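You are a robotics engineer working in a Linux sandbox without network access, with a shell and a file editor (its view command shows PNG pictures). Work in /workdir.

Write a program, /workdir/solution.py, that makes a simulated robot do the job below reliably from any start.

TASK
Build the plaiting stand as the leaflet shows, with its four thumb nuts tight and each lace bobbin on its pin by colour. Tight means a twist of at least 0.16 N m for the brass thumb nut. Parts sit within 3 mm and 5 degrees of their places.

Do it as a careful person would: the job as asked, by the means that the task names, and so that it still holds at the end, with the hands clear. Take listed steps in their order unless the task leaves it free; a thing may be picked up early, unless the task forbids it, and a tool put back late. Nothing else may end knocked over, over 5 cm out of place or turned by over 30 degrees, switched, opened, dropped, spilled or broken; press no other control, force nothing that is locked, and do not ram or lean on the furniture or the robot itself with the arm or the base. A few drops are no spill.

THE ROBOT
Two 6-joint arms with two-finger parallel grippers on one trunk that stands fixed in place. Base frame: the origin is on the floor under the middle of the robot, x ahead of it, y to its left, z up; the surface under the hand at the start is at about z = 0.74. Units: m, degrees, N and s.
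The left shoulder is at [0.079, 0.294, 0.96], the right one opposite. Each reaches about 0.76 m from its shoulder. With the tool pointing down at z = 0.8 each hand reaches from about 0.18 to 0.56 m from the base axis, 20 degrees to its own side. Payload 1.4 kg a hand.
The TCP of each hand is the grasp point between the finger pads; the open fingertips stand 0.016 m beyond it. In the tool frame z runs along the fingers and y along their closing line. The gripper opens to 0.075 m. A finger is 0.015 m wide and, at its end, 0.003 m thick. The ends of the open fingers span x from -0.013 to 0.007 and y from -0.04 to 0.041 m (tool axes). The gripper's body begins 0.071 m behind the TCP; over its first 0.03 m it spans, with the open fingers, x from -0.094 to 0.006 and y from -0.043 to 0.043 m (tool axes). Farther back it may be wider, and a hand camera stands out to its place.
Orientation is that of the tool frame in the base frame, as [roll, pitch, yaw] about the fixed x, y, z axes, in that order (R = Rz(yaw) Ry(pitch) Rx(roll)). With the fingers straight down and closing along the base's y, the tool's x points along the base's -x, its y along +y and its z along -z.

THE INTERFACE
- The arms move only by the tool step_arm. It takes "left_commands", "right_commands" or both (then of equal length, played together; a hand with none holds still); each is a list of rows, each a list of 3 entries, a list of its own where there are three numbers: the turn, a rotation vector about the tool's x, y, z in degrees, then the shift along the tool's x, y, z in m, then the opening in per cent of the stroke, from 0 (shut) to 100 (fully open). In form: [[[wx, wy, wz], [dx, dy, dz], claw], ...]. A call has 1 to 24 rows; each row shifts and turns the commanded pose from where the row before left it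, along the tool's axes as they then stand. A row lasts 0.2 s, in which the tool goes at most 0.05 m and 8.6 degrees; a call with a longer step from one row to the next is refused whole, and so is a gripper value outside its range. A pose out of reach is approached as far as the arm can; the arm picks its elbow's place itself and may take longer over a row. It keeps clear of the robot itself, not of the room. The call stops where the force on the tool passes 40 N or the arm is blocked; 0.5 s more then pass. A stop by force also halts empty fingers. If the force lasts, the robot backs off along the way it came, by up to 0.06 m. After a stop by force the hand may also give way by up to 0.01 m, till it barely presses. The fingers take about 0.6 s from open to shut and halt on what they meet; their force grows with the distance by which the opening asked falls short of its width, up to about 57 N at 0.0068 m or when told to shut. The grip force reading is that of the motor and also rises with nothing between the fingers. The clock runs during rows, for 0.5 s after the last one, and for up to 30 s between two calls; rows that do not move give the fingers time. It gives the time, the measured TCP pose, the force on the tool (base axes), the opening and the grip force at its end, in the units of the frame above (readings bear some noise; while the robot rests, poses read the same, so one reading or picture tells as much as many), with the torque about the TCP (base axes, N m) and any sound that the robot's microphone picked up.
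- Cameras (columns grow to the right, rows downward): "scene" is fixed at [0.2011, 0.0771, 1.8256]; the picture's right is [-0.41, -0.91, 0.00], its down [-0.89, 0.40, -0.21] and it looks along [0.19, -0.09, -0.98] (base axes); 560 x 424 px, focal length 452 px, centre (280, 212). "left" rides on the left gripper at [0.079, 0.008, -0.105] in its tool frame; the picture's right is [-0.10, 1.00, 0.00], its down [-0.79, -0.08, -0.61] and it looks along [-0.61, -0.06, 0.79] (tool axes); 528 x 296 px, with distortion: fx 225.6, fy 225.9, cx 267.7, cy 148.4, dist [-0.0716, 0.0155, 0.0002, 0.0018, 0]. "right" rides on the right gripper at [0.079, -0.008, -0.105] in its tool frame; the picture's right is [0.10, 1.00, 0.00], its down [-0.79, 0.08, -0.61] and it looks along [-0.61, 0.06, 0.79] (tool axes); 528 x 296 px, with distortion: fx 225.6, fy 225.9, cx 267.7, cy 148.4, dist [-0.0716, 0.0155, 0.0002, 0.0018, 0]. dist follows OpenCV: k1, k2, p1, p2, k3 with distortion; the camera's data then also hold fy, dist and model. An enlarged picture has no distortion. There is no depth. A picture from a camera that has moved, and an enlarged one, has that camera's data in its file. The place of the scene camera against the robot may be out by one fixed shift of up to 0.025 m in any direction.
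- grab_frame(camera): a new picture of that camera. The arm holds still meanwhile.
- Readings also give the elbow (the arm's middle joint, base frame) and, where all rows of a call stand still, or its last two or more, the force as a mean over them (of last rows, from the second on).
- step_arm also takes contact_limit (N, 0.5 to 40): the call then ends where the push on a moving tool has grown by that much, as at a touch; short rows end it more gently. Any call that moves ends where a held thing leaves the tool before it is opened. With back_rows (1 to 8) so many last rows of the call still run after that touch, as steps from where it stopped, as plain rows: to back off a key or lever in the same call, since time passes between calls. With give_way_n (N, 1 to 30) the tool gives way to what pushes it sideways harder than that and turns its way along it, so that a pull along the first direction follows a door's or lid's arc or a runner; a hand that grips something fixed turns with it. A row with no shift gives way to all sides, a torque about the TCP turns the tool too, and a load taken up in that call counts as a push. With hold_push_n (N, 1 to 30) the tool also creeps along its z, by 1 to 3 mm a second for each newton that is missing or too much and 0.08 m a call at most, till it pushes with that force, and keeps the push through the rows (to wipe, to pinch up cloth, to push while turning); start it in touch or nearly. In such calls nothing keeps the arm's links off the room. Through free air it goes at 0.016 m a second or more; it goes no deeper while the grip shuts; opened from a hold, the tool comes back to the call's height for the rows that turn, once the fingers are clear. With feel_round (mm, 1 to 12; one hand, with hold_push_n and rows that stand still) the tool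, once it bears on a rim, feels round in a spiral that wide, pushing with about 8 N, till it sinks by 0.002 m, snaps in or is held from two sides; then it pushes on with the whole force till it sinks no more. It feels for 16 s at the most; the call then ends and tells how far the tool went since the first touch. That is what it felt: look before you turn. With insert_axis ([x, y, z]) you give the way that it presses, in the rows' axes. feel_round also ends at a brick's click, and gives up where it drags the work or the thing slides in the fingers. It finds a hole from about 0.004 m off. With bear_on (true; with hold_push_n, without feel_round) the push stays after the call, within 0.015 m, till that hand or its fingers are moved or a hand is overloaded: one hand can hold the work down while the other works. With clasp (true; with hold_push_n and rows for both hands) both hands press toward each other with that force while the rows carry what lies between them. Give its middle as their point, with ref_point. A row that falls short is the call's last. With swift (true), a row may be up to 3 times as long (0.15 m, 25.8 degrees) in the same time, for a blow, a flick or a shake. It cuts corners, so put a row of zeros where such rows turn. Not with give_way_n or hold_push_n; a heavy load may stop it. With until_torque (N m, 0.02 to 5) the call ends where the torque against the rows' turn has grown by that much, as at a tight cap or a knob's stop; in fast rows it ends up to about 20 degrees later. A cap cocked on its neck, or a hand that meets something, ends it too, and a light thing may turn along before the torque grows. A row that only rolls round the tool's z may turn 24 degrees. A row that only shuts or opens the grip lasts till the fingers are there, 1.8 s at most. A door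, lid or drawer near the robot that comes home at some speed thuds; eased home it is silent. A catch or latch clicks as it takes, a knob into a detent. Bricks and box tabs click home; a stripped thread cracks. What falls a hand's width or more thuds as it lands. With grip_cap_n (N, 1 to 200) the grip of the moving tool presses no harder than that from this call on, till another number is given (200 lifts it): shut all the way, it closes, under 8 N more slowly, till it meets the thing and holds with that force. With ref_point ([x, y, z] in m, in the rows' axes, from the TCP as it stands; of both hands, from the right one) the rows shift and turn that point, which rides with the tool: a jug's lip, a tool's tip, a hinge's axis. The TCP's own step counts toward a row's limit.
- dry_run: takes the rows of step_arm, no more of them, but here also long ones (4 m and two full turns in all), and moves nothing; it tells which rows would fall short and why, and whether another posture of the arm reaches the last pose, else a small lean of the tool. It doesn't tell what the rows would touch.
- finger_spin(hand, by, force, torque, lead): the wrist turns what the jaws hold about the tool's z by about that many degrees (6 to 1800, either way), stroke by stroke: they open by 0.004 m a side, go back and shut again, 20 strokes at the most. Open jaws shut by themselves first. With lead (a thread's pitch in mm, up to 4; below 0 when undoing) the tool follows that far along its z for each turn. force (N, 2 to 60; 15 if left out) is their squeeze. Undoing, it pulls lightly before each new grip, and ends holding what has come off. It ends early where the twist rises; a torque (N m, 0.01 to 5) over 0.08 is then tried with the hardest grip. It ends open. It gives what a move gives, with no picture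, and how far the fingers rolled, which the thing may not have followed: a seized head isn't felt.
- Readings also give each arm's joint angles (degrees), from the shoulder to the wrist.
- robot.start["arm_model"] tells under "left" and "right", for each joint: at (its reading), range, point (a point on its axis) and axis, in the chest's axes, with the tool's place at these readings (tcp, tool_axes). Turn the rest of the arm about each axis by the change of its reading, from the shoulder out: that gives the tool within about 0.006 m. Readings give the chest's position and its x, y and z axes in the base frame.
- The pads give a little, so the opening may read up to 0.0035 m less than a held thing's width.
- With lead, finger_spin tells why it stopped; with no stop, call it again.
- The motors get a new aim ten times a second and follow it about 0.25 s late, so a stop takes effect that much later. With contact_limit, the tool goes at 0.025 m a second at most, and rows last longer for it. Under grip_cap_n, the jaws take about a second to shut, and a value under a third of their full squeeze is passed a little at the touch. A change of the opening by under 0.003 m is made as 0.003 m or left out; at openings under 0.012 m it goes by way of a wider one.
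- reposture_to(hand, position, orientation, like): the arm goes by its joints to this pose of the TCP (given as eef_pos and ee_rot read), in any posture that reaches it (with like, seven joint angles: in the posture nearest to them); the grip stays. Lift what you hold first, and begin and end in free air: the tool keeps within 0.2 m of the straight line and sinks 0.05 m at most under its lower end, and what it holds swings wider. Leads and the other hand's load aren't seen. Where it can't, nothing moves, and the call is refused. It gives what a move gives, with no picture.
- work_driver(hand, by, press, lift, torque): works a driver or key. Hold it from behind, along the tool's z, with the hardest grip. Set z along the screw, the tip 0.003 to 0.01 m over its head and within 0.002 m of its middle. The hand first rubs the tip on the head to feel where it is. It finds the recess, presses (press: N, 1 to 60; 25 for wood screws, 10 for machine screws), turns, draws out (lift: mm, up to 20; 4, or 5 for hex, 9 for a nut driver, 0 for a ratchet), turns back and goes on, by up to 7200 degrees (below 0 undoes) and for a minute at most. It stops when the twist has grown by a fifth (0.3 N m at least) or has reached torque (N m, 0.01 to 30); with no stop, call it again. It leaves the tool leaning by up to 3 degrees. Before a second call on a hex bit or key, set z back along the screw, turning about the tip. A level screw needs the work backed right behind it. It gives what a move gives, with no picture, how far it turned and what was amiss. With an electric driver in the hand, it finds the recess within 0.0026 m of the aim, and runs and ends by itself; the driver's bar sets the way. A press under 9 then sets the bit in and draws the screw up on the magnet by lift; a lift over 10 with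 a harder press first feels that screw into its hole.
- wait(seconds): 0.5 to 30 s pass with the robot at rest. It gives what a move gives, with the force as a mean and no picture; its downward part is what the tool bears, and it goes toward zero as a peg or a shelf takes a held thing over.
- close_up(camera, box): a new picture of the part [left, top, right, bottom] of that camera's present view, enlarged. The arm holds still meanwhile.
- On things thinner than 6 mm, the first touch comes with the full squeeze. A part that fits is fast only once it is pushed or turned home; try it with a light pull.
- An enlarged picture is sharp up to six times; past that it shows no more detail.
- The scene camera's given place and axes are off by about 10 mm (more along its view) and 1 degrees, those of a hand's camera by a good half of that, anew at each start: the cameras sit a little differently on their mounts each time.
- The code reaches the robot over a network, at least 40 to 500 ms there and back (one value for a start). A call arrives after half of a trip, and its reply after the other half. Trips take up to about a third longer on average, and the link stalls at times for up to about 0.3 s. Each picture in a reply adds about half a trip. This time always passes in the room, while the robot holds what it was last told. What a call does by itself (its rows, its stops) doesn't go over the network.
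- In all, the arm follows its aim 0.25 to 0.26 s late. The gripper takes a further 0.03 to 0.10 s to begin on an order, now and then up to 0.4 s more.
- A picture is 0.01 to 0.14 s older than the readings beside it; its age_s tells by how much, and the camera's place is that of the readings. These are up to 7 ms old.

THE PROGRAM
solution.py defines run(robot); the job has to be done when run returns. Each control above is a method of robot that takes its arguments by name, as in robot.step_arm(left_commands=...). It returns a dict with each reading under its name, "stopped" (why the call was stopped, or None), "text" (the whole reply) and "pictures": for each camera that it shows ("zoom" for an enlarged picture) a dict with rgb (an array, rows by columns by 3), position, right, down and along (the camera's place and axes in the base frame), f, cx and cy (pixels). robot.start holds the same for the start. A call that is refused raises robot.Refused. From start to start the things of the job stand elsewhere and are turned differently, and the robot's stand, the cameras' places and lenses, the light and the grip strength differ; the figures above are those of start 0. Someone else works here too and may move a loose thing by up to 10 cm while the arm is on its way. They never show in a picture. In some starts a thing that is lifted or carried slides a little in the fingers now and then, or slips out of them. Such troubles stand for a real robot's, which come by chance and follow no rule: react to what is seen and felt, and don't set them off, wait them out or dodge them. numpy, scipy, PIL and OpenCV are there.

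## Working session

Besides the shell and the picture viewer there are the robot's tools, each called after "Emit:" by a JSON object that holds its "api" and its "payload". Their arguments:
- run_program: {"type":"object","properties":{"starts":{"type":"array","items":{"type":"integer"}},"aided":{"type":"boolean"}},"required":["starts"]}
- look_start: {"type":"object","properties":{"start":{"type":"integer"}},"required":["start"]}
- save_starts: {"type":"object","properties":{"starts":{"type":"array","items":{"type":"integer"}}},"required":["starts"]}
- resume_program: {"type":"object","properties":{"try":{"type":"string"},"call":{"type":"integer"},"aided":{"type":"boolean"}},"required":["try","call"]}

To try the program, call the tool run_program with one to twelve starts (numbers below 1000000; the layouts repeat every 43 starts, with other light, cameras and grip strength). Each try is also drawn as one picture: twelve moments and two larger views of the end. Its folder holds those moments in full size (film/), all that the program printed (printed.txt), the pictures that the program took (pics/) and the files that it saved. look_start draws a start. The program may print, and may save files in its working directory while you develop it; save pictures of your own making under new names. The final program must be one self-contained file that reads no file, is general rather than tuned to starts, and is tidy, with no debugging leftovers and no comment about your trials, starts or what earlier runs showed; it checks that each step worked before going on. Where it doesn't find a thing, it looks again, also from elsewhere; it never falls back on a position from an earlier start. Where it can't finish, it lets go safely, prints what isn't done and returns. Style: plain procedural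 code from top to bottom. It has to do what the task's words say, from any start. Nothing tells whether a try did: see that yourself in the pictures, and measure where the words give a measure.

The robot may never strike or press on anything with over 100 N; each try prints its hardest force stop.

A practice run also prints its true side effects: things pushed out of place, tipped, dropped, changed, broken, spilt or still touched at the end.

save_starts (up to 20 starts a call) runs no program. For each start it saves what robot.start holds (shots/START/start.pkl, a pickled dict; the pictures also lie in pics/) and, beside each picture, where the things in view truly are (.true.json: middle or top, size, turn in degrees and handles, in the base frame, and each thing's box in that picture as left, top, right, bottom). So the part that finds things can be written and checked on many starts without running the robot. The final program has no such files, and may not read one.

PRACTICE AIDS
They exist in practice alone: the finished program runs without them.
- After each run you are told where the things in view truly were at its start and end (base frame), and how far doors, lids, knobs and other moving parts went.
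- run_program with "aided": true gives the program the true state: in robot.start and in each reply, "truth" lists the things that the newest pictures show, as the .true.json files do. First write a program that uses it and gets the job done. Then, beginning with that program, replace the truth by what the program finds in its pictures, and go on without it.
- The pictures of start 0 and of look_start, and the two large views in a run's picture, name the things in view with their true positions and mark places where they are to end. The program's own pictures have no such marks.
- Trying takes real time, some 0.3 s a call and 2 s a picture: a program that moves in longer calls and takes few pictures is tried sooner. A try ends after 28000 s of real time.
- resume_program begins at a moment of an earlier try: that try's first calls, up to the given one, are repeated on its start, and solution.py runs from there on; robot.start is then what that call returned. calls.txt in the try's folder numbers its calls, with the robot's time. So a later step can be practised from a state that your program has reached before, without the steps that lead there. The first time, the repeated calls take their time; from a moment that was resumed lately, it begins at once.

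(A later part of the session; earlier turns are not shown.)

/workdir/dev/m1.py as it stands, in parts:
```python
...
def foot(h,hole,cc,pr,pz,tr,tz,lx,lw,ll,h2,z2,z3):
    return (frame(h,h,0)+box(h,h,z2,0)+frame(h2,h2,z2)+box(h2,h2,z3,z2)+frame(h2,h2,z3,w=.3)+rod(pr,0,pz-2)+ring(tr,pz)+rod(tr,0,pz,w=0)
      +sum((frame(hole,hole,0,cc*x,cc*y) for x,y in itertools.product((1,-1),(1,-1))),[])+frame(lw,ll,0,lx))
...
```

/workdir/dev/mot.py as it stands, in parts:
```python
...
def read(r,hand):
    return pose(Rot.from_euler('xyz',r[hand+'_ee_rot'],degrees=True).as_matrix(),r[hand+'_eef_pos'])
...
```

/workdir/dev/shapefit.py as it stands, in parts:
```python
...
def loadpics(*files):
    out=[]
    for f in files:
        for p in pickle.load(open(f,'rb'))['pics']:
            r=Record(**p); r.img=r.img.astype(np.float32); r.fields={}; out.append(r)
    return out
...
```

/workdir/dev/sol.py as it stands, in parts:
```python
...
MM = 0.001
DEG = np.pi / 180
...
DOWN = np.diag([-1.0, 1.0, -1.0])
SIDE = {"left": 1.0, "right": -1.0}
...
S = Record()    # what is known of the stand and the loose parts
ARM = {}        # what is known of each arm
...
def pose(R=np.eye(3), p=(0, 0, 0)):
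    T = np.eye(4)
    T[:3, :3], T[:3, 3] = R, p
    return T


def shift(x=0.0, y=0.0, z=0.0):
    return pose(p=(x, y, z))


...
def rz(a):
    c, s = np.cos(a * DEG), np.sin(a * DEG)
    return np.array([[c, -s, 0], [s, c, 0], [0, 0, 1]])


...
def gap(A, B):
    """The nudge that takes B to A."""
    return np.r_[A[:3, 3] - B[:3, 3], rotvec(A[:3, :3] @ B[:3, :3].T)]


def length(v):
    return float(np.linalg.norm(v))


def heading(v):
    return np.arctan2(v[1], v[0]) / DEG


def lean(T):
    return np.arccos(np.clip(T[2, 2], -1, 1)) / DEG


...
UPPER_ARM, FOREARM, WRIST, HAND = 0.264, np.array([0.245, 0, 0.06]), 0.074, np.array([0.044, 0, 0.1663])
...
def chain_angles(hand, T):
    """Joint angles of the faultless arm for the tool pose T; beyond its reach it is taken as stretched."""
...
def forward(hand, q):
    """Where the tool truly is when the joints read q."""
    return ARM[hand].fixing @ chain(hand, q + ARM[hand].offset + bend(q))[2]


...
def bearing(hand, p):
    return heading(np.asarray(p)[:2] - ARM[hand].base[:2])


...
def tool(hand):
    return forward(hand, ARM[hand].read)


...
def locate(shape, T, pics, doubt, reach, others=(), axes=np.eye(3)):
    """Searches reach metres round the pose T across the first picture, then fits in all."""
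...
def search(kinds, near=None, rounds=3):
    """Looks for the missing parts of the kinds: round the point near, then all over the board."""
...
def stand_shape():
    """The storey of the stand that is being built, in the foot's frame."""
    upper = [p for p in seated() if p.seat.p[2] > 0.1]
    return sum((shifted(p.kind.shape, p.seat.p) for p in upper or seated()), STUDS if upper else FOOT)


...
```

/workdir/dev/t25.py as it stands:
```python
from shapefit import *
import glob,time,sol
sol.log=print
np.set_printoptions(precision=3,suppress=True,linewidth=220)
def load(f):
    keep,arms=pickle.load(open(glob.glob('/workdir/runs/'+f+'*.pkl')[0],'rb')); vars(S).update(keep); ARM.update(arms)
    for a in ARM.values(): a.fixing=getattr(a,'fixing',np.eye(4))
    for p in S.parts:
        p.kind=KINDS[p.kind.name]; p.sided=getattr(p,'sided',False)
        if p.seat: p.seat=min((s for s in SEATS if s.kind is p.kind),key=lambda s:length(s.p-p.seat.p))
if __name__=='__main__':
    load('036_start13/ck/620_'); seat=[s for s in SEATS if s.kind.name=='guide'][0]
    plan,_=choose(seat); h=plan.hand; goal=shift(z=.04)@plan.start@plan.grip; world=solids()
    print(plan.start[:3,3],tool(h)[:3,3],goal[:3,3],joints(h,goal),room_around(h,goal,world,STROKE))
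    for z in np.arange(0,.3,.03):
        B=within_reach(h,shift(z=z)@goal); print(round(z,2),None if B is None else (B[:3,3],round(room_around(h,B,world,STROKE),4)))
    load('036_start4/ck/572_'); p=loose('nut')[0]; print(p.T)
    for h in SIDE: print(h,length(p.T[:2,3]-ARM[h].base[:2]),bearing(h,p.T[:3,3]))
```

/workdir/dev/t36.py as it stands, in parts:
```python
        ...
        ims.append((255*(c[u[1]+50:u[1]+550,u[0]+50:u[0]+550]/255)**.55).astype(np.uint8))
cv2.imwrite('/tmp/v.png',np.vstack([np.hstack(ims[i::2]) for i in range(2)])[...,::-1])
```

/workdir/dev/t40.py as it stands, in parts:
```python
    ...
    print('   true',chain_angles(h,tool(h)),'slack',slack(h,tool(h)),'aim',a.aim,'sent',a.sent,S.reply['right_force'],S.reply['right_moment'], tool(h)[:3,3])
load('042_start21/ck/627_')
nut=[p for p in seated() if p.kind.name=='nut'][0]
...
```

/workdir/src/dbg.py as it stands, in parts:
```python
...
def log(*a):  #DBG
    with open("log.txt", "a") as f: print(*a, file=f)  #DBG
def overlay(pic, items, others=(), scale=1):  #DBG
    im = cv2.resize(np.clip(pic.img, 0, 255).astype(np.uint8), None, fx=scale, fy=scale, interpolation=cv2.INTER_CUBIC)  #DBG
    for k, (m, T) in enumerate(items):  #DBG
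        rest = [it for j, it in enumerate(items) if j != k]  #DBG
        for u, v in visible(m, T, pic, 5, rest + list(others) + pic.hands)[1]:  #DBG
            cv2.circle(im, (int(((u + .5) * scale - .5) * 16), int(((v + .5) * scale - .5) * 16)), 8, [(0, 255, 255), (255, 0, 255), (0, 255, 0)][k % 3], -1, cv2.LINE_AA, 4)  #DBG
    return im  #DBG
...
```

```bash
cd /workdir/dev; cat > t41.py <<'E'
from t25 import *
load('042_start21/ck/627_')
for h in SIDE: print(h,ARM[h].offset,gap(ARM[h].fixing@shift(*ARM[h].base),shift(*ARM[h].base))/np.repeat([MM,DEG],3))
shape=stand_shape(); ims=[]
for n in (262,264,266,267,269,270,272):
    f=glob.glob(f'/workdir/runs/042_start21/dbg/{n}_*.pkl')[0]; pic=loadpics(f)[0]
    best=(None,0)
    for dx,dy,dz in itertools.product((-0.015,0,0.015),(-0.02,-0.01,0,0.01,0.02),(-0.01,0,0.01)):
        got=locate(shape,shift(dx,dy,dz)@S.foot,[pic],[10,10,10,3,3,3],0.01)
        best=max(best,got,key=lambda g:g[1])
    c=shift(0,0,0.12)
    print(n,pic.read,round(best[1],2),gap(best[0]@c,S.foot@c)/np.repeat([MM,DEG],3),'eye',pic.eye[:3,3])
    ims.append(overlay(pic,[(shape,best[0])]))
ims.append(ims[0]*0)
cv2.imwrite('/tmp/v.png',np.vstack([np.hstack(ims[i:i+2]) for i in range(0,8,2)])[...,::-1])
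E
python3 t41.py; grep -E "rms|^left|^right|^foot" /workdir/runs/042_start21/log.txt
```

```text
left [ 0.448 -0.105  0.329  2.08   2.5   -2.276] [ 8.157 -3.778 -3.686  0.256 -0.601 -0.041]
right [-0.246  0.115  0.372  5.214 -0.522  3.334] [21.748  0.454 -4.448 -0.245 -0.511 -0.022]
262 [31.779 41.4   58.336 33.085 91.332 -1.921] 0.56 [-0.45   0.262  0.137 -0.317 -0.215 -0.395] eye [ 0.466 -0.069  0.987]
264 [ 23.605  56.532  30.852  56.602  53.987 -50.118] 0.35 [19.435 26.102 15.414  0.598  0.668  1.21 ] eye [ 0.561 -0.131  0.977]
266 [ 23.605  56.532  30.852  56.602  53.987 -50.118] 0.59 [15.211  4.503 11.925  0.807 -0.915 -0.223] eye [ 0.561 -0.131  0.977]
267 [ 23.557  57.664  29.105  57.14   53.787 -50.474] 0.63 [17.698  5.648 11.911  0.938 -1.652  0.265] eye [ 0.564 -0.13   0.975]
269 [ 23.557  57.664  29.105  57.14   53.787 -50.474] 0.64 [16.332  5.043 18.152  0.598 -1.522  0.121] eye [ 0.564 -0.13   0.975]
270 [ 23.582  58.077  30.716  56.895  53.832 -50.397] 0.6 [11.233  3.182  3.54   1.069 -0.473 -0.071] eye [ 0.561 -0.131  0.964]
272 [ 23.555  58.201  28.421  50.025  53.167 -50.814] 0.29 [  7.043 -23.349  -1.009   1.266  -0.883   0.067] eye [ 0.588 -0.119  0.978]
left rms [0.76 1.24 0.84 0.24 0.09 0.15]
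right rms [0.66 0.65 0.75 0.11 0.11 0.11]
foot [ 0.5446 -0.0317  0.7847] -0.050167038501357564
left [ 0.45 -0.1   0.33  2.08  2.5  -2.28] [ 0.6  -4.04 -1.38  0.85 -0.09  0.07] [array([-0.2,  0. ,  0.1]), array([-0.1,  0. ,  0.1]), array([-0.1,  0. , -0. ])]
right [-0.25  0.12  0.37  5.21 -0.52  3.33] [-4.22  0.42  4.2  -0.26  0.48  0.04] [array([-0. , -0. ,  0.1]), array([-0.1,  0. ,  0.1]), array([-0. ,  0. ,  0.1])]
```

View /tmp/v.png

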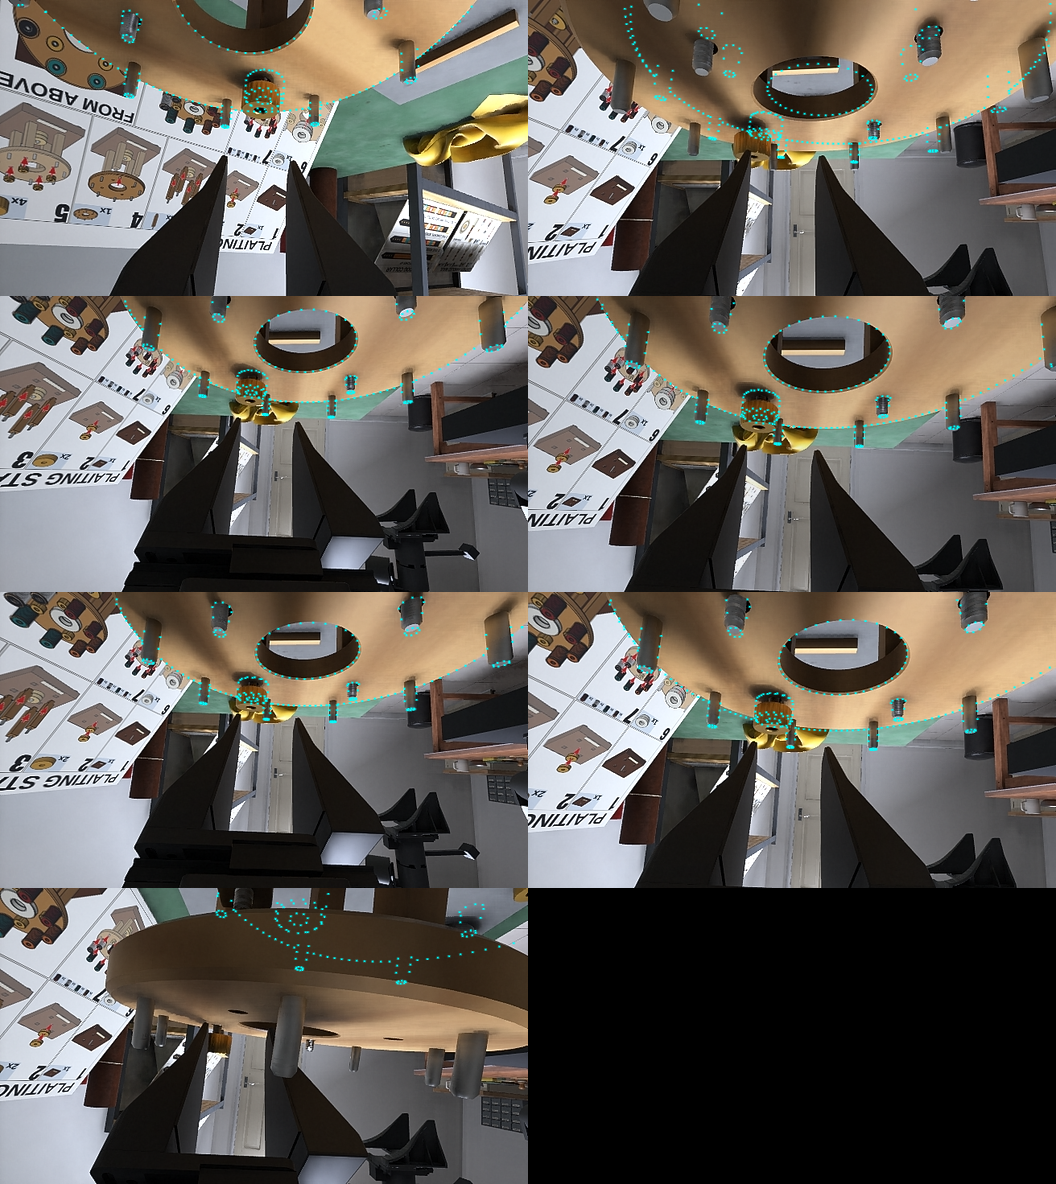

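```bash
cd /workdir/dev; cat > t42.py <<'E'
from t25 import *
import os,re
rows=[]
for d in sorted(glob.glob('/workdir/runs/04[12]_start*')):
    name=os.path.basename(d); cks=glob.glob(d+'/ck/*_survey.pkl')
    if not cks: continue
    keep,arms=pickle.load(open(cks[0],'rb')); ARM.update(arms); foot=keep['foot']
    lines=open(d+'/log.txt').read().splitlines(); mine=[]
    for i,l in enumerate(lines):
        m=re.match(r'\s+stand (\S+) (\S+) (\S+) ',l)
        if m and float(m[1])>=2 and float(m[2])>0.5:
            tag=re.match(r'\s+\[(\S+) ',lines[i+1])[1]
            D=pickle.load(open(f'{d}/dbg/{tag}.pkl','rb')); p=D['pics'][0]; T=D['items'][0][1]; h=p['hand']
            tl=forward(h,p['read']); qt=chain_angles(h,tl)
            w=tl[:3,3]-tl[:3,:3]@HAND-ARM[h].base
            # wrist distance beyond/below stretch
            M=rz(-heading(w))@tl[:3,:3]@DOWN; pitch=np.arctan2(M[0,2],M[2,2]); r=np.hypot(w[0],w[1])-0.02+WRIST*np.sin(pitch); z=w[2]+WRIST*np.cos(pitch)
            dd=np.hypot(r,z)-UPPER_ARM-length(FOREARM)
            e=(T[:3,3]-foot[:3,3])@rz(heading(w))/MM
            sh=(ARM[h].fixing@shift(*ARM[h].base))[0,3]-ARM[h].base[0]
            mine.append((name,h,sh/MM,p['read'][2],qt[2],dd/MM,*e))
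    rows+=mine
pickle.dump(rows,open('/tmp/rows.pkl','wb'))
import collections
A=np.array([r[2:] for r in rows]); ok=np.abs(A[:,4:6]).max(1)<25
for lo,hi in ((-100,-8),(-8,0),(0,8),(8,14),(14,100)):
    print('shift',lo,hi)
    for a,b in ((0,20),(20,30),(30,40),(40,50),(50,60),(60,70),(70,90),(90,180)):
        m=ok&(A[:,0]>=lo)&(A[:,0]<hi)&(A[:,2]>=a)&(A[:,2]<b)
        if m.sum(): print('   true q3',a,b,'n',m.sum(),'read q3',np.median(A[m,1]).round(),'err',np.median(A[m,4:],0).round(1),'max',A[m,4].max().round(1),A[m,4].min().round(1))
E
python3 t42.py
```

```text
shift -100 -8
   true q3 30 40 n 1 read q3 26.0 err [ 4.1 -1.5  1.3] max 4.1 4.1
   true q3 40 50 n 8 read q3 39.0 err [ 1.9 -1.9  0.2] max 2.3 0.7
   true q3 50 60 n 57 read q3 50.0 err [ 0.5 -0.7  0.2] max 2.3 -1.3
   true q3 60 70 n 60 read q3 59.0 err [ 0.2 -0.6  0.1] max 2.4 -1.1
   true q3 70 90 n 38 read q3 72.0 err [ 0.1 -0.9  0.1] max 2.0 -1.1
   true q3 90 180 n 6 read q3 107.0 err [ 0.2 -1.  -0.2] max 1.0 -0.7
shift -8 0
   true q3 30 40 n 5 read q3 32.0 err [0.3 0.1 0.3] max 0.7 -1.4
   true q3 40 50 n 46 read q3 45.0 err [ 0.5 -0.3  0.1] max 1.5 -2.1
   true q3 50 60 n 115 read q3 51.0 err [0.1 0.  0.1] max 1.4 -3.4
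   true q3 60 70 n 95 read q3 60.0 err [-0.  -0.   0.3] max 1.5 -1.7
   true q3 70 90 n 57 read q3 74.0 err [ 0.4 -0.4  0.1] max 1.5 -1.7
   true q3 90 180 n 18 read q3 110.0 err [ 0.2 -0.1 -0.2] max 1.4 -1.6
shift 0 8
   true q3 0 20 n 2 read q3 30.0 err [1.2 1.1 0.2] max 2.0 0.3
   true q3 20 30 n 4 read q3 34.0 err [0.1 1.  0.6] max 0.8 -1.4
   true q3 30 40 n 17 read q3 40.0 err [ 0.1 -0.  -0.2] max 1.8 -1.5
   true q3 40 50 n 88 read q3 48.0 err [ 0.1 -0.2 -0.1] max 1.8 -1.7
   true q3 50 60 n 113 read q3 56.0 err [-0.   0.3  0.1] max 1.4 -1.6
   true q3 60 70 n 99 read q3 65.0 err [-0.2 -0.5  0.1] max 1.4 -1.7
   true q3 70 90 n 143 read q3 80.0 err [-0.1 -1.   0.1] max 1.4 -1.5
   true q3 90 180 n 93 read q3 98.0 err [-0.1 -0.8 -0.1] max 1.9 -1.2
shift 8 14
   true q3 0 20 n 1 read q3 29.0 err [4.1 0.9 1.6] max 4.1 4.1
   true q3 20 30 n 2 read q3 37.0 err [ 1.1  1.2 -0. ] max 1.5 0.8
   true q3 30 40 n 15 read q3 43.0 err [ 0.2 -0.2 -0.4] max 2.9 -1.2
   true q3 40 50 n 61 read q3 51.0 err [ 0.3 -0.  -0.2] max 2.2 -1.1
   true q3 50 60 n 40 read q3 58.0 err [-0.1  0.3  0.1] max 1.4 -1.4
   true q3 60 70 n 20 read q3 68.0 err [ 0.2 -1.  -0.1] max 0.8 -1.4
   true q3 70 90 n 53 read q3 82.0 err [-0.4 -0.8 -0. ] max 0.4 -1.9
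   true q3 90 180 n 27 read q3 101.0 err [-0.4 -0.9 -0.2] max 0.3 -1.3
shift 14 100
   true q3 0 20 n 4 read q3 40.0 err [4.7 0.4 0.4] max 10.6 0.9
   true q3 20 30 n 1 read q3 46.0 err [0.2 0.9 0.4] max 0.2 0.2
   true q3 30 40 n 13 read q3 50.0 err [ 0.3 -0.1 -0.3] max 1.7 -1.5
   true q3 40 50 n 26 read q3 57.0 err [ 0.2  0.5 -0.1] max 1.9 -1.7
   true q3 50 60 n 42 read q3 63.0 err [ 0.  -0.3  0. ] max 1.4 -2.1
   true q3 60 70 n 20 read q3 71.0 err [-0.3 -0.8  0. ] max 0.4 -1.3
   true q3 70 90 n 43 read q3 83.0 err [-0.2 -1.1  0.1] max 0.5 -1.3
   true q3 90 180 n 20 read q3 98.0 err [-0.9 -0.6 -0.2] max 0.6 -1.5
```

```bash
cd /workdir/dev; cat topstats.py; cat > t43.py <<'E'
from t25 import *
import os,re
num=r'[-+]?\d*\.?\d+(?:e[-+]?\d+)?'
def vec(s): return np.array([float(x) for x in re.findall(num,s)])
for d in sorted(glob.glob('/workdir/runs/0[34]?_start*')):
    if not os.path.exists(d+'/log.txt'): continue
    L=open(d+'/log.txt').read().splitlines()
    ends=[i for i,l in enumerate(L) if 'checkpoint set_top' in l]
    hov=[i for i,l in enumerate(L) if 'checkpoint hover_top' in l]
    if not ends or not hov: continue
    a,b=[i for i in hov if i<ends[0]][-1],ends[0]
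    call=re.search(r'call (\d+)',L[a])[1]
    try: keep,arms=pickle.load(open(f'{d}/ck/{call}_hover_top.pkl','rb'))
    except Exception as e: continue
    ARM.update(arms); h=[h for h in arms if arms[h].part][0]
    if not hasattr(arms[h],'fixing'): continue
    T=tool(h); ah=heading(-T[:3,0]); side=np.sign(arms[h].hold[1,3]); R=rz(ah)
    att=[l for l in L[a:b] if 'attempt' in l]; snk=[l for l in L[a:b] if 'sink' in l]; st=[l for l in L[a:b] if l.startswith('   stand 2.0')]
    n=sum('attempt' in l for l in L[hov[0]:b])
    f=lambda v:(np.r_[v[:2],0]@R)[:2]*[1,side]
    last=f(vec(att[-1].split('[')[1].split(']')[0])); s=f(vec(snk[-1].split('[')[1].split(']')[0])) if snk else None; g=f(vec(st[0].split('[')[1])) if st else None
    print(os.path.basename(d),h[0],'side',side,'tilt',round(lean(T@pose(DOWN))),'rel yaw',round(ah-bearing(h,T[:3,3])),'n',n,'last',last.round(1),'sunk',s.round(1),'stand after',None if g is None else g.round(1))
E
python3 t43.py
```

```text
import glob,re,numpy as np
num=lambda s:[float(x) for x in re.findall(r'-?\d+\.?\d*',s)]
for f in sorted(glob.glob('/workdir/runs/0[34]*/log.txt')):
    if f.split('/')[3]<'036': continue
    kind=None; out=[]; plan=''; n=0
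    for l in open(f):
        t=l.strip()
        if t.startswith('plan top'): plan=' '.join(t.split()[2:10])
        if t.startswith('inspect'): kind=t.split()[1]
        if kind=='top':
            if t.startswith('attempt'): n+=1; v=num(t); last=v
            if t.startswith('sink') and n: print(f.split('/')[3],plan,'n',n,'in at',last[1:4],'sink',num(t)[:3],'drift',last[7:13]); n=0
037_start0 l side -1.0 tilt 10 rel yaw 11 n 1 last [0.3 0.1] sunk [1.9 0.9] stand after [ 0.8 -0.4]
037_start11 l side -1.0 tilt 9 rel yaw 40 n 1 last [-0.  -0.9] sunk [-0.  -1.1] stand after [-0.3 -1.1]
037_start13 l side -1.0 tilt 9 rel yaw 34 n 3 last [-0.1 -1.6] sunk [-1.6 -1.5] stand after [ 0.4 -1.6]
037_start19 l side -1.0 tilt 9 rel yaw 26 n 1 last [-0.  -0.9] sunk [-1.1  0.4] stand after [-0.3 -0.8]
037_start2 l side -1.0 tilt 9 rel yaw 11 n 1 last [ 0.2 -0.4] sunk [ 0.9 -0.5] stand after [ 0.6 -0.9]
037_start3 l side -1.0 tilt 10 rel yaw 14 n 1 last [-0.6 -0.6] sunk [-0.4 -1.5] stand after [-0.7 -1.4]
037_start4 l side -1.0 tilt 9 rel yaw 21 n 15 last [1.2 0.4] sunk [1.6 0. ] stand after [ 0.6 -0. ]
037_start52 l side -1.0 tilt 10 rel yaw 34 n 1 last [ 0.8 -0.8] sunk [0.6 0.4] stand after [ 0.6 -1.2]
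037_start57 l side -1.0 tilt 10 rel yaw 27 n 5 last [0.8 0.3] sunk [ 3.9 -0.4] stand after [ 0.8 -0.8]
037_start6 l side -1.0 tilt 10 rel yaw 2 n 1 last [-1.1 -0.4] sunk [-0.9  1.3] stand after [-0.9 -1.3]
041_start10 l side 1.0 tilt 9 rel yaw 36 n 1 last [ 1.1 -0.6] sunk [ 0.2 -0.1] stand after [0.6 0.6]
041_start11 l side -1.0 tilt 9 rel yaw 40 n 3 last [-1.  -1.2] sunk [-3.6 -2.5] stand after [-0.4 -1. ]
041_start12 l side 1.0 tilt 20 rel yaw -65 n 21 last [-0.4 -1.1] sunk [-0.4 -1.8] stand after [-1.2 -0.5]
041_start15 l side -1.0 tilt 9 rel yaw 32 n 1 last [ 0.4 -0. ] sunk [ 0.9 -1.8] stand after [-0.3 -0.6]
041_start16 l side -1.0 tilt 29 rel yaw 25 n 1 last [-1.1  0. ] sunk [-0.6  1.4] stand after [-1.2  0.3]
041_start17 l side -1.0 tilt 9 rel yaw 25 n 3 last [-0.7 -0.4] sunk [-1.7 -2.3] stand after [-0.8  0.5]
041_start19 l side -1.0 tilt 9 rel yaw 27 n 1 last [-0.7 -1.2] sunk [-0.3 -1.7] stand after [-0.3 -1.2]
041_start3 l side -1.0 tilt 9 rel yaw 14 n 1 last [-0.6 -0.4] sunk [-1.7 -0.6] stand after [-0.1 -1.4]
041_start44 l side -1.0 tilt 14 rel yaw 16 n 5 last [-1.6 -0.5] sunk [-4.3 -0.5] stand after [-1.1 -1.1]
041_start48 l side -1.0 tilt 10 rel yaw 11 n 1 last [-0.3 -1.1] sunk [-1.9  0.2] stand after [-1.   0.1]
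041_start7 l side 1.0 tilt 29 rel yaw -56 n 21 last [-0.6 -2.2] sunk [-0.5 -2.1] stand after [ 0.4 -1.6]
041_start8 l side -1.0 tilt 14 rel yaw 16 n 6 last [-0.2 -0.1] sunk [-0.6 -0.2] stand after [-0.7 -0.4]
042_start20 l side -1.0 tilt 14 rel yaw 10 n 1 last [-0.4 -0.9] sunk [-0.8 -1.3] stand after [-0.4 -0.5]
042_start21 l side 1.0 tilt 34 rel yaw -52 n 28 last [-2.3 -1.9] sunk [-3.8 -4.9] stand after [-2.6 -0.5]
042_start22 l side -1.0 tilt 10 rel yaw 21 n 1 last [-0.1 -1.4] sunk [-0.7 -1.9] stand after [-0.1 -1.5]
042_start23 l side -1.0 tilt 19 rel yaw 9 n 1 last [-0.5 -1.4] sunk [-0.2 -0.9] stand after [ 0.9 -2.4]
042_start25 l side -1.0 tilt 10 rel yaw 34 n 7 last [-0.4 -1.5] sunk [-0.4 -2. ] stand after [ 0.4 -1.7]
042_start26 l side 1.0 tilt 24 rel yaw 30 n 21 last [-0.6  0.2] sunk [-0.6  0.3] stand after [-0.6  0.6]
042_start27 l side -1.0 tilt 10 rel yaw 19 n 1 last [6.6 5.5] sunk [1.8 6.6] stand after [0.6 1.3]
042_start28 l side -1.0 tilt 19 rel yaw 27 n 1 last [-0.6 -1.2] sunk [-0.5 -1.1] stand after [-1.1 -0.7]
042_start29 l side -1.0 tilt 9 rel yaw 30 n 1 last [-0.9 -1.4] sunk [-2.1 -0.7] stand after [-1.8 -1. ]
042_start46 l side -1.0 tilt 10 rel yaw 14 n 1 last [-0.8 -0.2] sunk [-0.7 -0.4] stand after [-1.  -0.3]
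042_start51 l side -1.0 tilt 14 rel yaw 15 n 9 last [ 0.2 -0. ] sunk [ 0.2 -0.5] stand after [-0.  -1.2]
```

```bash
cd /workdir/runs/042_start24; grep -n "" log.txt | sed -n '/checkpoint set_weight/,$p' | cut -c1-170 | grep -v "^[0-9]*:   \[" | sed -n '20,260p'
```

```text
173:plan bobbin right tilt 15 cost 3.6 yaws 30 30 lean 0 0 width 0.025500000000000002
174:plan bobbin right tilt 45 cost 38.8 yaws 90 90 lean 0 0 width 0.025500000000000002
175:plan leg right tilt 55 cost 31.4 yaws 0 2 lean 0 0 width 0.018000000000000002
176:plan leg right tilt 55 cost 30.5 yaws 0 2 lean 0 0 width 0.018000000000000002
177:plan leg right tilt 55 cost 29.5 yaws 0 2 lean 0 0 width 0.018000000000000002
178:plan leg right tilt 55 cost 28.5 yaws 0 2 lean 0 0 width 0.018000000000000002
179:inspect leg 0.84 [ 3.3  1.2  0.4 -0.  -0.   0.6]
181:   at grip [-0.6 -1.   1.   0.1  0.1 -0.3]
182:   closed 0.0173 55.1 [-0.1  0.1 -0.  -0.1  0.   0.1]
183:   stand 3.0 0.81 0.26 [-0.83  0.83 -0.85 -0.    0.05  0.05]
185:   hold 0.76 0.44 [-0.17 -0.12 -0.17  0.01  0.02 -0.01]
187:== checkpoint hover_leg: call 131 t=195.1 wall=15:09:49 cpu=43
188:   attempt 0 [ 2.6 -0.  -7.8] offset [0. 0. 0.] drift [-0.1  0.   3.3  0.1  0.1  0.5] [0.9, 1.1, 0.7] 198.3
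189:   sink [ 3.6 -0.1  0. ] [-0.4, 0.3, 1.6]
190:   stand 2.0 0.84 0.28 [ 1.58 -0.89  0.81  0.03 -0.04 -0.01]
192:   in place? leg 0.77 0.78 [ 0.1 -0.1 -0.1 -0.1  0.1  0.2]
194:== checkpoint set_leg: call 138 t=205.2 wall=15:10:16 cpu=43
195:plan leg left tilt 60 cost 40.3 yaws 0 2 lean 0 0 width 0.018000000000000002
196:inspect leg 0.85 [ 9.6 -0.6  0.6 -0.   0.  -1.7]
198:      settle [ 1.7 -2.8  9.9 -0.9 -1.   0.1]
199:      settle [-0.9 -1.   3.1 -0.1 -0.1 -0.1]
200:      settle [ 0.7 -1.5  4.2 -0.3 -0.5 -0.1]
201:      settle [-1.3  0.1 -1.  -0.   0.1 -0. ]
202:   at grip [-0.3 -0.7  1.5 -0.   0.1 -0. ]
203:   closed 0.0173 55.0 [ 1.2  0.7  1.3  0.1 -0.3  0.1]
204:   stand 3.0 0.78 0.35 [-2.3   0.04 -2.19  0.05  0.03 -0.08]
206:   hold 0.75 0.41 [ 1.67  0.08 -1.18 -0.09  5.97  0.12]
208:== checkpoint hover_leg: call 158 t=246.0 wall=15:11:35 cpu=47
209:   attempt 0 [ 4.5 -1.1  0.4] offset [0. 0. 0.] drift [ 0.5  0.1  0.5 -0.3  0.2 -0.3] [-1.1, 0.2, 2.9] 249.2
210:   stand 1.0 0.68 0.43 [-0.58 -0.52 -0.37  0.01 -0.   -0.05]
212:   hold 0.72 0.43 [-0.02 -0.08 -0.01 -0.05 -0.03 -0.01]
214:      seen [ 5.  -0.6  0.7]
215:   attempt 1 [-1.3  1.  -2. ] offset [-0.6  0.   0. ] drift [ 1.5 -0.2  0.5 -0.3  0.2 -0.3] [-4.1, 1.9, 4.8] 253.1
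216:   sink [-0.9  1.4  5.9] [-2.9, 0.8, 3.1]
217:   sink [-0.3  0.7  5. ] [-4.0, 1.1, 4.2]
218:   stand 2.0 0.73 0.3 [ 0.74  1.64  1.61 -0.07 -0.02  0.14]
220:   in place? leg 0.75 0.68 [ 0.   0.1  0.2  0.2  0.1 -0.2]
222:== checkpoint set_leg: call 169 t=261.7 wall=15:12:40 cpu=48
223:plan leg right tilt 40 cost 24.1 yaws 0 2 lean 0 0 width 0.018000000000000002
224:plan leg right tilt 40 cost 23.3 yaws 0 2 lean 0 0 width 0.018000000000000002
225:inspect leg 0.77 [ 4.3  1.   0.   0.   0.  -1.4]
227:      settle [ 0.2 -0.8  3.7  0.1 -0.2  0.3]
228:      settle [ 0.6 -0.4  3.8  0.2 -0.3  0. ]
229:      settle [ 0.6  0.3  3.9  0.1 -0.4  0. ]
230:      settle [ 1.2 -0.6  3.7  0.2 -0.5  0. ]
231:      settle [-1.4 -0.9 -1.9 -0.   0.7  0. ]
232:      settle [ 0.   0.1 -3.1  0.  -0.1  0. ]
233:      settle [-1.  -0.6 -3.8 -0.1  0.3 -0. ]
234:   at grip [ 0.4  0.2 -1.2  0.   0.1  0. ]
235:   closed 0.0173 55.1 [ 0.6 -0.   0.4 -0.  -0.2  0. ]
236:   stand 3.0 0.73 0.66 [ 0.74 -0.33  0.73  0.02 -0.01 -0.1 ]
238:   hold 0.67 0.42 [-0.23 -0.32  0.05  0.08 -0.05 -0.12]
240:== checkpoint hover_leg: call 191 t=300.4 wall=15:13:52 cpu=50
241:   attempt 0 [ 0.5 -0.9 -2.2] offset [0. 0. 0.] drift [ 0.8 -0.4  5.4 -0.1 -0.3  0.2] [-2.9, -1.5, 2.7] 303.6
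242:   sink [ 1.4 -1.1 11.3] [-1.8, 0.4, 6.4]
243:   stand 1.0 0.65 0.65 [-0.22 -0.53 -0.16  0.    0.   -0.01]
245:   hold 0.75 0.36 [-0.1  -0.07  0.07 -0.02 -0.04 -0.02]
247:      seen [ 1.8 -0.6 -2. ]
248:   attempt 1 [ 0.5  0.3 -1.9] offset [0.3 0.  0. ] drift [ 0.7 -0.6  5.4 -0.1 -0.3  0.2] [1.0, 0.8, 5.3] 309.4
249:   stand 1.0 0.67 0.66 [ 0.11 -0.55 -0.    0.    0.   -0.04]
251:   hold 0.71 0.37 [ 0.01 -0.01  0.05 -0.01 -0.02 -0.03]
253:      seen [ 0.4  0.8 -1.9]
254:   attempt 2 [ 0.9  1.5 -1.9] offset [0.3 0.  0. ] drift [ 0.7 -0.4  5.4 -0.1 -0.3  0.2] [-0.4, -0.6, 3.2] 313.4
255:   stand 1.0 0.69 0.66 [-0.15  0.48 -0.06  0.    0.    0.03]
257:   hold 0.73 0.37 [ 0.   -0.    0.04 -0.03 -0.02 -0.01]
259:      seen [ 1.1  1.  -1.9]
260:   attempt 3 [ 0.9 -1.1 -1.8] offset [ 0.  -0.3  0. ] drift [ 0.7  0.1  5.4 -0.1 -0.3  0.2] [-0.7, 0.8, 6.5] 317.4
261:   stand 1.0 0.7 0.66 [ 0.1  -0.19  0.03  0.01  0.   -0.03]
263:   hold 0.74 0.37 [-0.    0.04  0.07 -0.04 -0.01 -0.  ]
265:      seen [ 0.9 -0.9 -1.9]
266:   attempt 4 [-0.4 -0.6 -1.9] offset [-0.6  0.   0. ] drift [ 0.7 -0.2  5.4 -0.1 -0.3  0.2] [-1.1, 1.1, 6.5] 321.4
267:   stand 1.0 0.69 0.68 [ 0.14 -0.19  0.03  0.01  0.   -0.02]
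269:   hold 0.75 0.37 [ 0.01  0.02  0.07 -0.02 -0.02 -0.02]
271:      seen [-0.4 -0.4 -2. ]
272:   attempt 5 [ 2.9  0.3 -1.8] offset [2.1 0.3 0. ] drift [ 0.7 -0.2  5.4 -0.1 -0.3  0.2] [0.0, 0.6, 6.9] 325.4
273:   stand 1.0 0.65 0.67 [ 0.26 -0.3   0.12  0.01 -0.   -0.02]
275:   hold 0.74 0.36 [ 0.02 -0.01  0.02  0.   -0.02 -0.03]
277:      seen [ 2.7  0.6 -1.9]
278:   attempt 6 [-0.7 -0.3 -2.1] offset [-0.6  0.   0. ] drift [ 0.6 -0.2  5.4 -0.1 -0.3  0.2] [-1.2, 0.4, 5.2] 329.4
279:   stand 1.0 0.69 0.65 [ 0.15  0.03  0.03  0.01  0.   -0.02]
281:   hold 0.76 0.36 [-0.    0.03  0.06 -0.03 -0.02 -0.  ]
283:      seen [-0.7 -0.3 -2.2]
284:   attempt 7 [ 3.3 -0.  -2.5] offset [1.5 0.3 0. ] drift [ 0.5 -0.3  5.4 -0.1 -0.3  0.2] [0.3, 1.8, 7.9] 333.4
285:   stand 1.0 0.68 0.67 [-0.14 -0.2  -0.1   0.    0.   -0.02]
287:   hold 0.73 0.37 [ 0.01  0.    0.03 -0.02 -0.01 -0.02]
289:      seen [ 3.5  0.2 -2.5]
290:   attempt 8 [ 1.2  0.9 -2.4] offset [1.2 0.  0. ] drift [ 0.7 -0.1  5.4 -0.1 -0.3  0.2] [-2.8, -0.4, 5.3] 337.4
291:   stand 1.0 0.71 0.67 [-0.01  0.04 -0.01  0.01  0.   -0.01]
293:   hold 0.75 0.37 [ 0.03  0.    0.    0.01 -0.01 -0.03]
295:      seen [ 1.3  0.8 -2.4]
296:   attempt 9 [ 0.2 -1.1 -2.3] offset [-1.2  0.3  0. ] drift [ 0.5  0.2  5.4 -0.1 -0.3  0.2] [-2.5, -2.6, 4.0] 341.4
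297:   stand 1.0 0.71 0.66 [ 0.15 -0.03  0.03  0.01  0.   -0.03]
299:   hold 0.76 0.37 [-0.01  0.03  0.05 -0.03 -0.01 -0.  ]
301:      seen [ 0.1 -1.1 -2.3]
302:   stand 3.0 0.74 0.7 [ 0.02  1.27 -0.25 -0.05 -0.02  0.03]
304:   hold 0.69 0.43 [ 0.03  0.02  0.09 -0.07 -0.01  0.01]
306:== checkpoint hover_leg: call 228 t=350.1 wall=15:17:19 cpu=56
307:   attempt 0 [ 1.8  0.5 -2. ] offset [0. 0. 0.] drift [ 0.1  0.   6.  -0.1 -0.1  0.1] [-1.2, -1.0, 4.0] 353.3
308:   sink [ 4.  -0.9 11.4] [-0.1, 1.5, 8.1]
309:   stand 1.0 0.6 0.67 [ 0.26 -0.94  0.01  0.    0.   -0.05]
311:   hold 0.76 0.36 [-0.01 -0.02 -0.01  0.03 -0.01 -0.05]
313:      seen [ 3.8 -0.1 -2.1]
314:   attempt 1 [ 2.9 -0.3 -2.3] offset [0.9 0.  0. ] drift [ 0.7 -0.2  6.  -0.1 -0.1  0.1] [-0.2, 1.7, 9.0] 359.1
315:   stand 1.0 0.69 0.68 [-0.17  0.07 -0.07  0.    0.    0.01]
317:   hold 0.76 0.36 [ 0.03  0.02  0.04 -0.01 -0.01 -0.02]
319:      seen [ 3.1 -0.4 -2.3]
320:   attempt 2 [ 1.1  0.3 -2.3] offset [0.9 0.  0. ] drift [ 1.2 -0.3  6.  -0.1 -0.1  0.1] [1.2, 1.4, 5.7] 363.1
321:   stand 1.0 0.69 0.64 [-0.09  0.19 -0.04  0.    0.    0.01]
323:   hold 0.77 0.36 [ 0.01  0.    0.02 -0.01 -0.01 -0.02]
325:      seen [ 1.2  0.1 -2.3]
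326:   attempt 3 [ 0.9  1.3 -2. ] offset [0. 0. 0.] drift [ 1.  -0.   6.  -0.1 -0.1  0.1] [-0.7, 0.0, 5.1] 367.1
327:   stand 1.0 0.7 0.69 [ 0.1  -0.21  0.03  0.    0.    0.  ]
329:   hold 0.74 0.36 [ 0.03  0.02 -0.01  0.03 -0.01 -0.03]
331:      seen [ 0.8  1.5 -2.1]
332:   attempt 4 [-0.2  0.5 -2.2] offset [0. 0. 0.] drift [ 0.9  0.4  6.  -0.1 -0.1  0.1] [0.0, 0.3, 5.2] 371.2
333:   stand 1.0 0.71 0.67 [-0.05  0.29 -0.01  0.    0.    0.02]
335:   hold 0.77 0.36 [ 0.    0.02 -0.01  0.02 -0.01 -0.02]
337:      seen [-0.2  0.2 -2.2]
338:   attempt 5 [ 1.4  0.7 -2.1] offset [1.5 0.  0. ] drift [ 0.4  0.6  6.  -0.1 -0.1  0.1] [-0.6, 1.2, 6.4] 375.1
339:   stand 1.0 0.66 0.64 [ 0.25 -0.43  0.1   0.01  0.   -0.02]
341:   hold 0.74 0.36 [ 0.02  0.01  0.01  0.02 -0.01 -0.02]
343:      seen [ 1.2  1.1 -2.2]
344:   attempt 6 [ 2.6 -1.3 -2. ] offset [ 1.2 -0.3  0. ] drift [ 0.2  0.7  6.  -0.1 -0.1  0.1] [0.3, 1.5, 5.7] 379.1
345:   stand 1.0 0.7 0.68 [ 0.26 -0.24  0.09  0.    0.   -0.01]
347:   hold 0.77 0.36 [-0.01  0.02  0.01 -0.01 -0.01 -0.  ]
349:      seen [ 2.4 -1.  -2.1]
350:   attempt 7 [ 1.2 -0.2 -2.1] offset [ 0.  -0.3  0. ] drift [ 0.2  0.5  6.  -0.1 -0.1  0.1] [1.4, 2.2, 6.3] 383.0
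351:   stand 1.0 0.69 0.68 [0.04 0.29 0.   0.   0.   0.01]
353:   hold 0.77 0.36 [ 0.01  0.    0.04 -0.01 -0.   -0.  ]
355:      seen [ 1.1 -0.4 -2.1]
356:   attempt 8 [-0.6 -0.2 -2.2] offset [-0.9 -0.3 -0. ] drift [ 0.3  0.7  6.  -0.1 -0.1  0.1] [-0.7, 1.8, 6.1] 387.1
357:   stand 1.0 0.7 0.65 [-0.13  0.38 -0.04  0.    0.    0.02]
359:   hold 0.76 0.36 [ 0.01 -0.    0.02  0.   -0.   -0.  ]
361:      seen [-0.5 -0.6 -2.2]
362:   attempt 9 [  4.    0.9 -11.3] offset [2.4 0.9 0. ] drift [ 0.1  0.7  6.  -0.1 -0.1  0.1] [-0.2, -0.3, 0.5] 391.1
363:   sink [ 4.6  0.4 -2.3] [1.9, 1.3, 4.8]
364:   stand 2.0 0.7 0.89 [ 0.38  0.28  0.11 -0.03 -0.03  0.03]
366:   in place? leg 0.83 0.92 [-0.  -0.1 -0.3  0.1  0.  -0.1]
368:== checkpoint set_leg: call 263 t=398.4 wall=15:20:30 cpu=60
369:plan leg right tilt 55 cost 33.8 yaws 0 2 lean 0 0 width 0.018000000000000002
370:inspect leg 0.76 [ 4.9 -1.7  0.1 -0.  -0.  -0.1]
372:      settle [ 0.3  1.6  6.7  0.2 -0.6 -0.3]
373:      settle [ 1.6  1.2  5.9  0.2 -0.8  0.1]
374:      settle [ 0.9  0.6  3.3  0.1 -0.5 -0.1]
375:      settle [ 0.8  0.5  3.3  0.1 -0.5 -0. ]
376:      settle [-0.6  0.9  1.6 -0.1  0.1  0. ]
377:      settle [-0.6  0.9  1.5 -0.1  0.1  0. ]
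378:      settle [-0.2  0.6  1.1 -0.1  0.  -0.1]
379:   at grip [-0.4  0.3  0.9 -0.1  0.  -0.1]
380:   closed 0.0173 55.2 [-0.  -0.  -0.5  0.1 -0.2  0.1]
381:   stand 3.0 0.72 0.68 [-0.87  0.61 -0.18  0.02 -0.01 -0.13]
383:   hold 0.65 0.45 [ 0.22 -0.18  0.04 -0.    0.02 -0.06]
385:== checkpoint hover_leg: call 283 t=430.3 wall=15:21:33 cpu=63
386:   attempt 0 [ 2.6  2.  -0.1] offset [0. 0. 0.] drift [-0.7 -1.4 -1.  -0.3  0.3  0.2] [0.8, 2.1, 2.2] 433.5
387:   stand 1.0 0.67 0.76 [ 0.07 -0.4   0.07  0.   -0.   -0.03]
389:   hold 0.61 0.45 [ 0.01 -0.03  0.01  0.02 -0.   -0.05]
391:      seen [ 2.5  2.3 -0.2]
392:   attempt 1 [ 0.5  1.4 -0.5] offset [-0.3  0.   0. ] drift [-0.2 -0.9 -1.  -0.3  0.3  0.2] [-1.4, -1.2, 1.3] 437.5
393:   stand 1.0 0.68 0.74 [-0.16  0.02 -0.09  0.01 -0.   -0.01]
395:   hold 0.62 0.4 [ 0.02 -0.06 -0.   -0.    0.   -0.02]
397:      seen [ 0.6  1.3 -0.5]
398:   attempt 2 [1.  1.8 0.1] offset [-0.3  0.   0. ] drift [-0.2 -0.6 -1.  -0.3  0.3  0.2] [0.3, 2.4, 2.8] 441.5
399:   stand 1.0 0.67 0.76 [ 0.12 -0.21  0.11  0.01 -0.   -0.02]
401:   hold 0.61 0.45 [-0.   -0.05 -0.01  0.01  0.01 -0.  ]
403:      seen [ 0.9  1.9 -0. ]
404:   attempt 3 [ 1.4  0.3 -0.4] offset [-0.3  0.   0. ] drift [-0.1 -0.2 -1.  -0.3  0.3  0.2] [-0.1, 1.3, 3.0] 445.5
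405:   stand 1.0 0.71 0.7 [ 0.02  0.01  0.03  0.01  0.   -0.02]
407:   hold 0.6 0.4 [ 0.01 -0.02  0.   -0.03  0.    0.03]
409:      seen [ 1.3  0.3 -0.4]
410:   attempt 4 [-0.2  1.7 -0.2] offset [-0.6  0.   0. ] drift [ 0.1 -0.4 -1.  -0.3  0.3  0.2] [0.0, 0.0, 0.7] 449.6
411:   stand 1.0 0.69 0.74 [0.12 0.29 0.02 0.   0.   0.01]
413:   hold 0.63 0.45 [-0.01 -0.08 -0.03 -0.01  0.01  0.01]
415:      seen [-0.3  1.3 -0.2]
416:   attempt 5 [-0.6  0.3 -0.1] offset [-0.6 -0.3 -0. ] drift [ 0.  -0.  -1.  -0.3  0.3  0.2] [-0.1, 1.2, 0.5] 453.6
417:   stand 1.0 0.69 0.69 [ 0.03  0.15 -0.02  0.01  0.    0.01]
419:   hold 0.63 0.45 [ 0.   -0.03 -0.02 -0.03  0.    0.04]
421:      seen [-0.7  0.2 -0.1]
422:   attempt 6 [ 0.6  0.4 -0.6] offset [-0.3 -0.3 -0. ] drift [-0.2 -0.1 -1.  -0.3  0.3  0.2] [0.0, -0.2, 1.3] 457.6
423:   stand 1.0 0.68 0.7 [-0.17  0.1  -0.09  0.01 -0.   -0.01]
425:   hold 0.64 0.4 [ 0.01 -0.04 -0.02 -0.03  0.01  0.03]
427:      seen [ 0.7  0.2 -0.5]
428:   attempt 7 [-0.7 -0.  -0.1] offset [-1.2 -0.3 -0. ] drift [-0.2 -0.  -1.  -0.3  0.3  0.2] [0.4, 1.1, 0.4] 461.6
429:   stand 1.0 0.72 0.7 [ 0.09  0.15  0.04  0.   -0.    0.  ]
431:   hold 0.7 0.45 [ 0.01 -0.   -0.01 -0.    0.   -0.  ]
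433:      seen [-0.8 -0.2 -0.2]
434:   attempt 8 [-2.6 -0.2 -0.5] offset [-1.8 -0.3 -0. ] drift [-0.2 -0.1 -1.  -0.3  0.3  0.2] [-1.2, -0.1, 1.9] 465.6
435:   stand 1.0 0.72 0.7 [-0.09  0.14 -0.06  0.01  0.   -0.01]
437:   hold 0.7 0.4 [ 0.    0.03  0.02 -0.   -0.   -0.01]
439:      seen [-2.5 -0.4 -0.4]
440:   attempt 9 [0.4 0.4 0. ] offset [ 0.  -0.9  0. ] drift [-0.6 -0.3 -1.  -0.3  0.3  0.2] [0.9, 2.0, 1.4] 469.6
441:   stand 1.0 0.66 0.7 [ 0.02 -0.16  0.09  0.01 -0.   -0.01]
443:   hold 0.61 0.45 [-0.   -0.03 -0.02  0.02  0.   -0.02]
445:      seen [ 0.4  0.5 -0.1]
446:   stand 3.0 0.71 0.61 [-1.37  0.11 -0.04 -0.08 -0.01 -0.13]
448:   hold 0.6 0.45 [ 0.01 -0.07 -0.01 -0.    0.01  0.02]
450:== checkpoint hover_leg: call 319 t=478.2 wall=15:24:37 cpu=68
451:   attempt 0 [ 4.4  1.6 -0.5] offset [0. 0. 0.] drift [-0.6  0.3  6.6  0.1  0.1  0.3] [-1.4, -1.7, 3.5] 481.4
452:   stand 1.0 0.52 0.77 [ 0.03 -0.68 -0.02 -0.   -0.   -0.02]
454:   hold 0.65 0.4 [-0.   -0.01 -0.07 -0.02  0.02  0.04]
456:      seen [ 4.3  2.3 -0.5]
457:   attempt 1 [ 2.2  1.4 -0.5] offset [0. 0. 0.] drift [0.5 0.7 6.6 0.1 0.1 0.3] [-0.8, -1.8, 2.7] 485.4
458:   stand 1.0 0.68 0.73 [ 0.17  0.27  0.07 -0.    0.    0.  ]
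460:   hold 0.7 0.4 [ 0.01 -0.02 -0.04 -0.01  0.02  0.02]
462:      seen [ 1.9  1.1 -0.5]
463:   attempt 2 [ 1.7  1.4 -0.4] offset [0. 0. 0.] drift [0.8 1.  6.6 0.1 0.1 0.3] [0.2, 0.2, 1.8] 489.5
464:   stand 1.0 0.7 0.73 [ 0.15 -0.06  0.05  0.    0.   -0.02]
466:   hold 0.69 0.4 [ 0.01 -0.06 -0.04 -0.02  0.02  0.02]
468:      seen [ 1.5  1.4 -0.4]
469:   attempt 3 [ 1.7  1.5 -0.7] offset [0. 0. 0.] drift [1.  1.2 6.6 0.1 0.1 0.3] [-2.0, -3.3, 1.7] 493.4
470:   stand 1.0 0.69 0.75 [ 0.09 -0.07 -0.03  0.    0.   -0.01]
472:   hold 0.64 0.4 [-0.   -0.02 -0.05 -0.03  0.02  0.03]
474:      seen [ 1.5  1.6 -0.6]
475:   attempt 4 [ 2.7 -1.1 -0.5] offset [0. 0. 0.] drift [1.2 1.5 6.6 0.1 0.1 0.3] [-2.2, -2.7, 1.8] 497.5
476:   stand 1.0 0.65 0.7 [ 0.04 -0.74 -0.07 -0.   -0.   -0.02]
478:   hold 0.72 0.4 [ 0.    0.05 -0.02 -0.01  0.01  0.  ]
480:      seen [ 2.6 -0.3 -0.4]
481:   attempt 5 [1.6 0.7 0. ] offset [0. 0. 0.] drift [1.8 0.8 6.6 0.1 0.1 0.3] [1.3, 2.4, 2.0] 501.5
482:   stand 1.0 0.65 0.69 [ 0.03  0.59  0.04  0.   -0.    0.01]
484:   hold 0.69 0.45 [-0.    0.04 -0.    0.    0.01 -0.02]
486:      seen [ 1.5  0.2 -0. ]
487:   attempt 6 [ 0.2  0.9 -0.2] offset [-0.3  0.   0. ] drift [1.9 0.8 6.6 0.1 0.1 0.3] [0.1, 0.6, 1.4] 505.5
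488:   stand 1.0 0.69 0.69 [ 0.11  0.41  0.06  0.    0.   -0.  ]
490:   hold 0.65 0.43 [-0.   -0.05 -0.02 -0.02  0.01 -0.01]
492:      seen [ 0.   0.4 -0.2]
493:   attempt 7 [ 0.5  0.6 -0.2] offset [-0.6 -0.3 -0. ] drift [1.7 0.9 6.6 0.1 0.1 0.3] [-0.2, 1.5, 2.7] 509.5
494:   stand 1.0 0.69 0.7 [ 0.07  0.08  0.08  0.01  0.   -0.01]
496:   hold 0.67 0.43 [ 0.   -0.01 -0.03 -0.04  0.02  0.01]
498:      seen [ 0.4  0.5 -0.2]
499:   attempt 8 [ 2.   0.8 -0.1] offset [-0.9 -0.3 -0. ] drift [1.6 0.8 6.6 0.1 0.1 0.3] [-0.2, 1.2, 2.9] 513.5
500:   stand 1.0 0.66 0.73 [ 0.01 -0.21 -0.02 -0.   -0.   -0.01]
502:   hold 0.68 0.47 [ 0.   -0.02 -0.03 -0.02  0.01 -0.01]
504:      seen [ 1.9  1.  -0.1]
505:   attempt 9 [-1.1  0.5 -0.5] offset [-0.9 -0.3 -0. ] drift [2.2 0.9 6.6 0.1 0.1 0.3] [0.5, 0.1, 1.2] 517.5
506:   stand 1.0 0.7 0.7 [-0.06  0.19 -0.03  0.   -0.   -0.01]
508:   hold 0.65 0.41 [ 0.   -0.01 -0.02 -0.03  0.01  0.02]
510:      seen [-1.1  0.4 -0.5]
511:TROUBLE the leg does not go onto its seat
512:== checkpoint trouble: call 351 t=520.9 wall=15:27:51 cpu=73
513:plan leg right tilt 55 cost 60.1 yaws 1 1 lean 1 0 width 0.018000000000000002
514:inspect leg 0.69 [-3.8 -6.4 -3.2 -0.  -0.1 -0.4]
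516:      settle [ 2.1  1.   7.1  0.1 -0.2  0.7]
```

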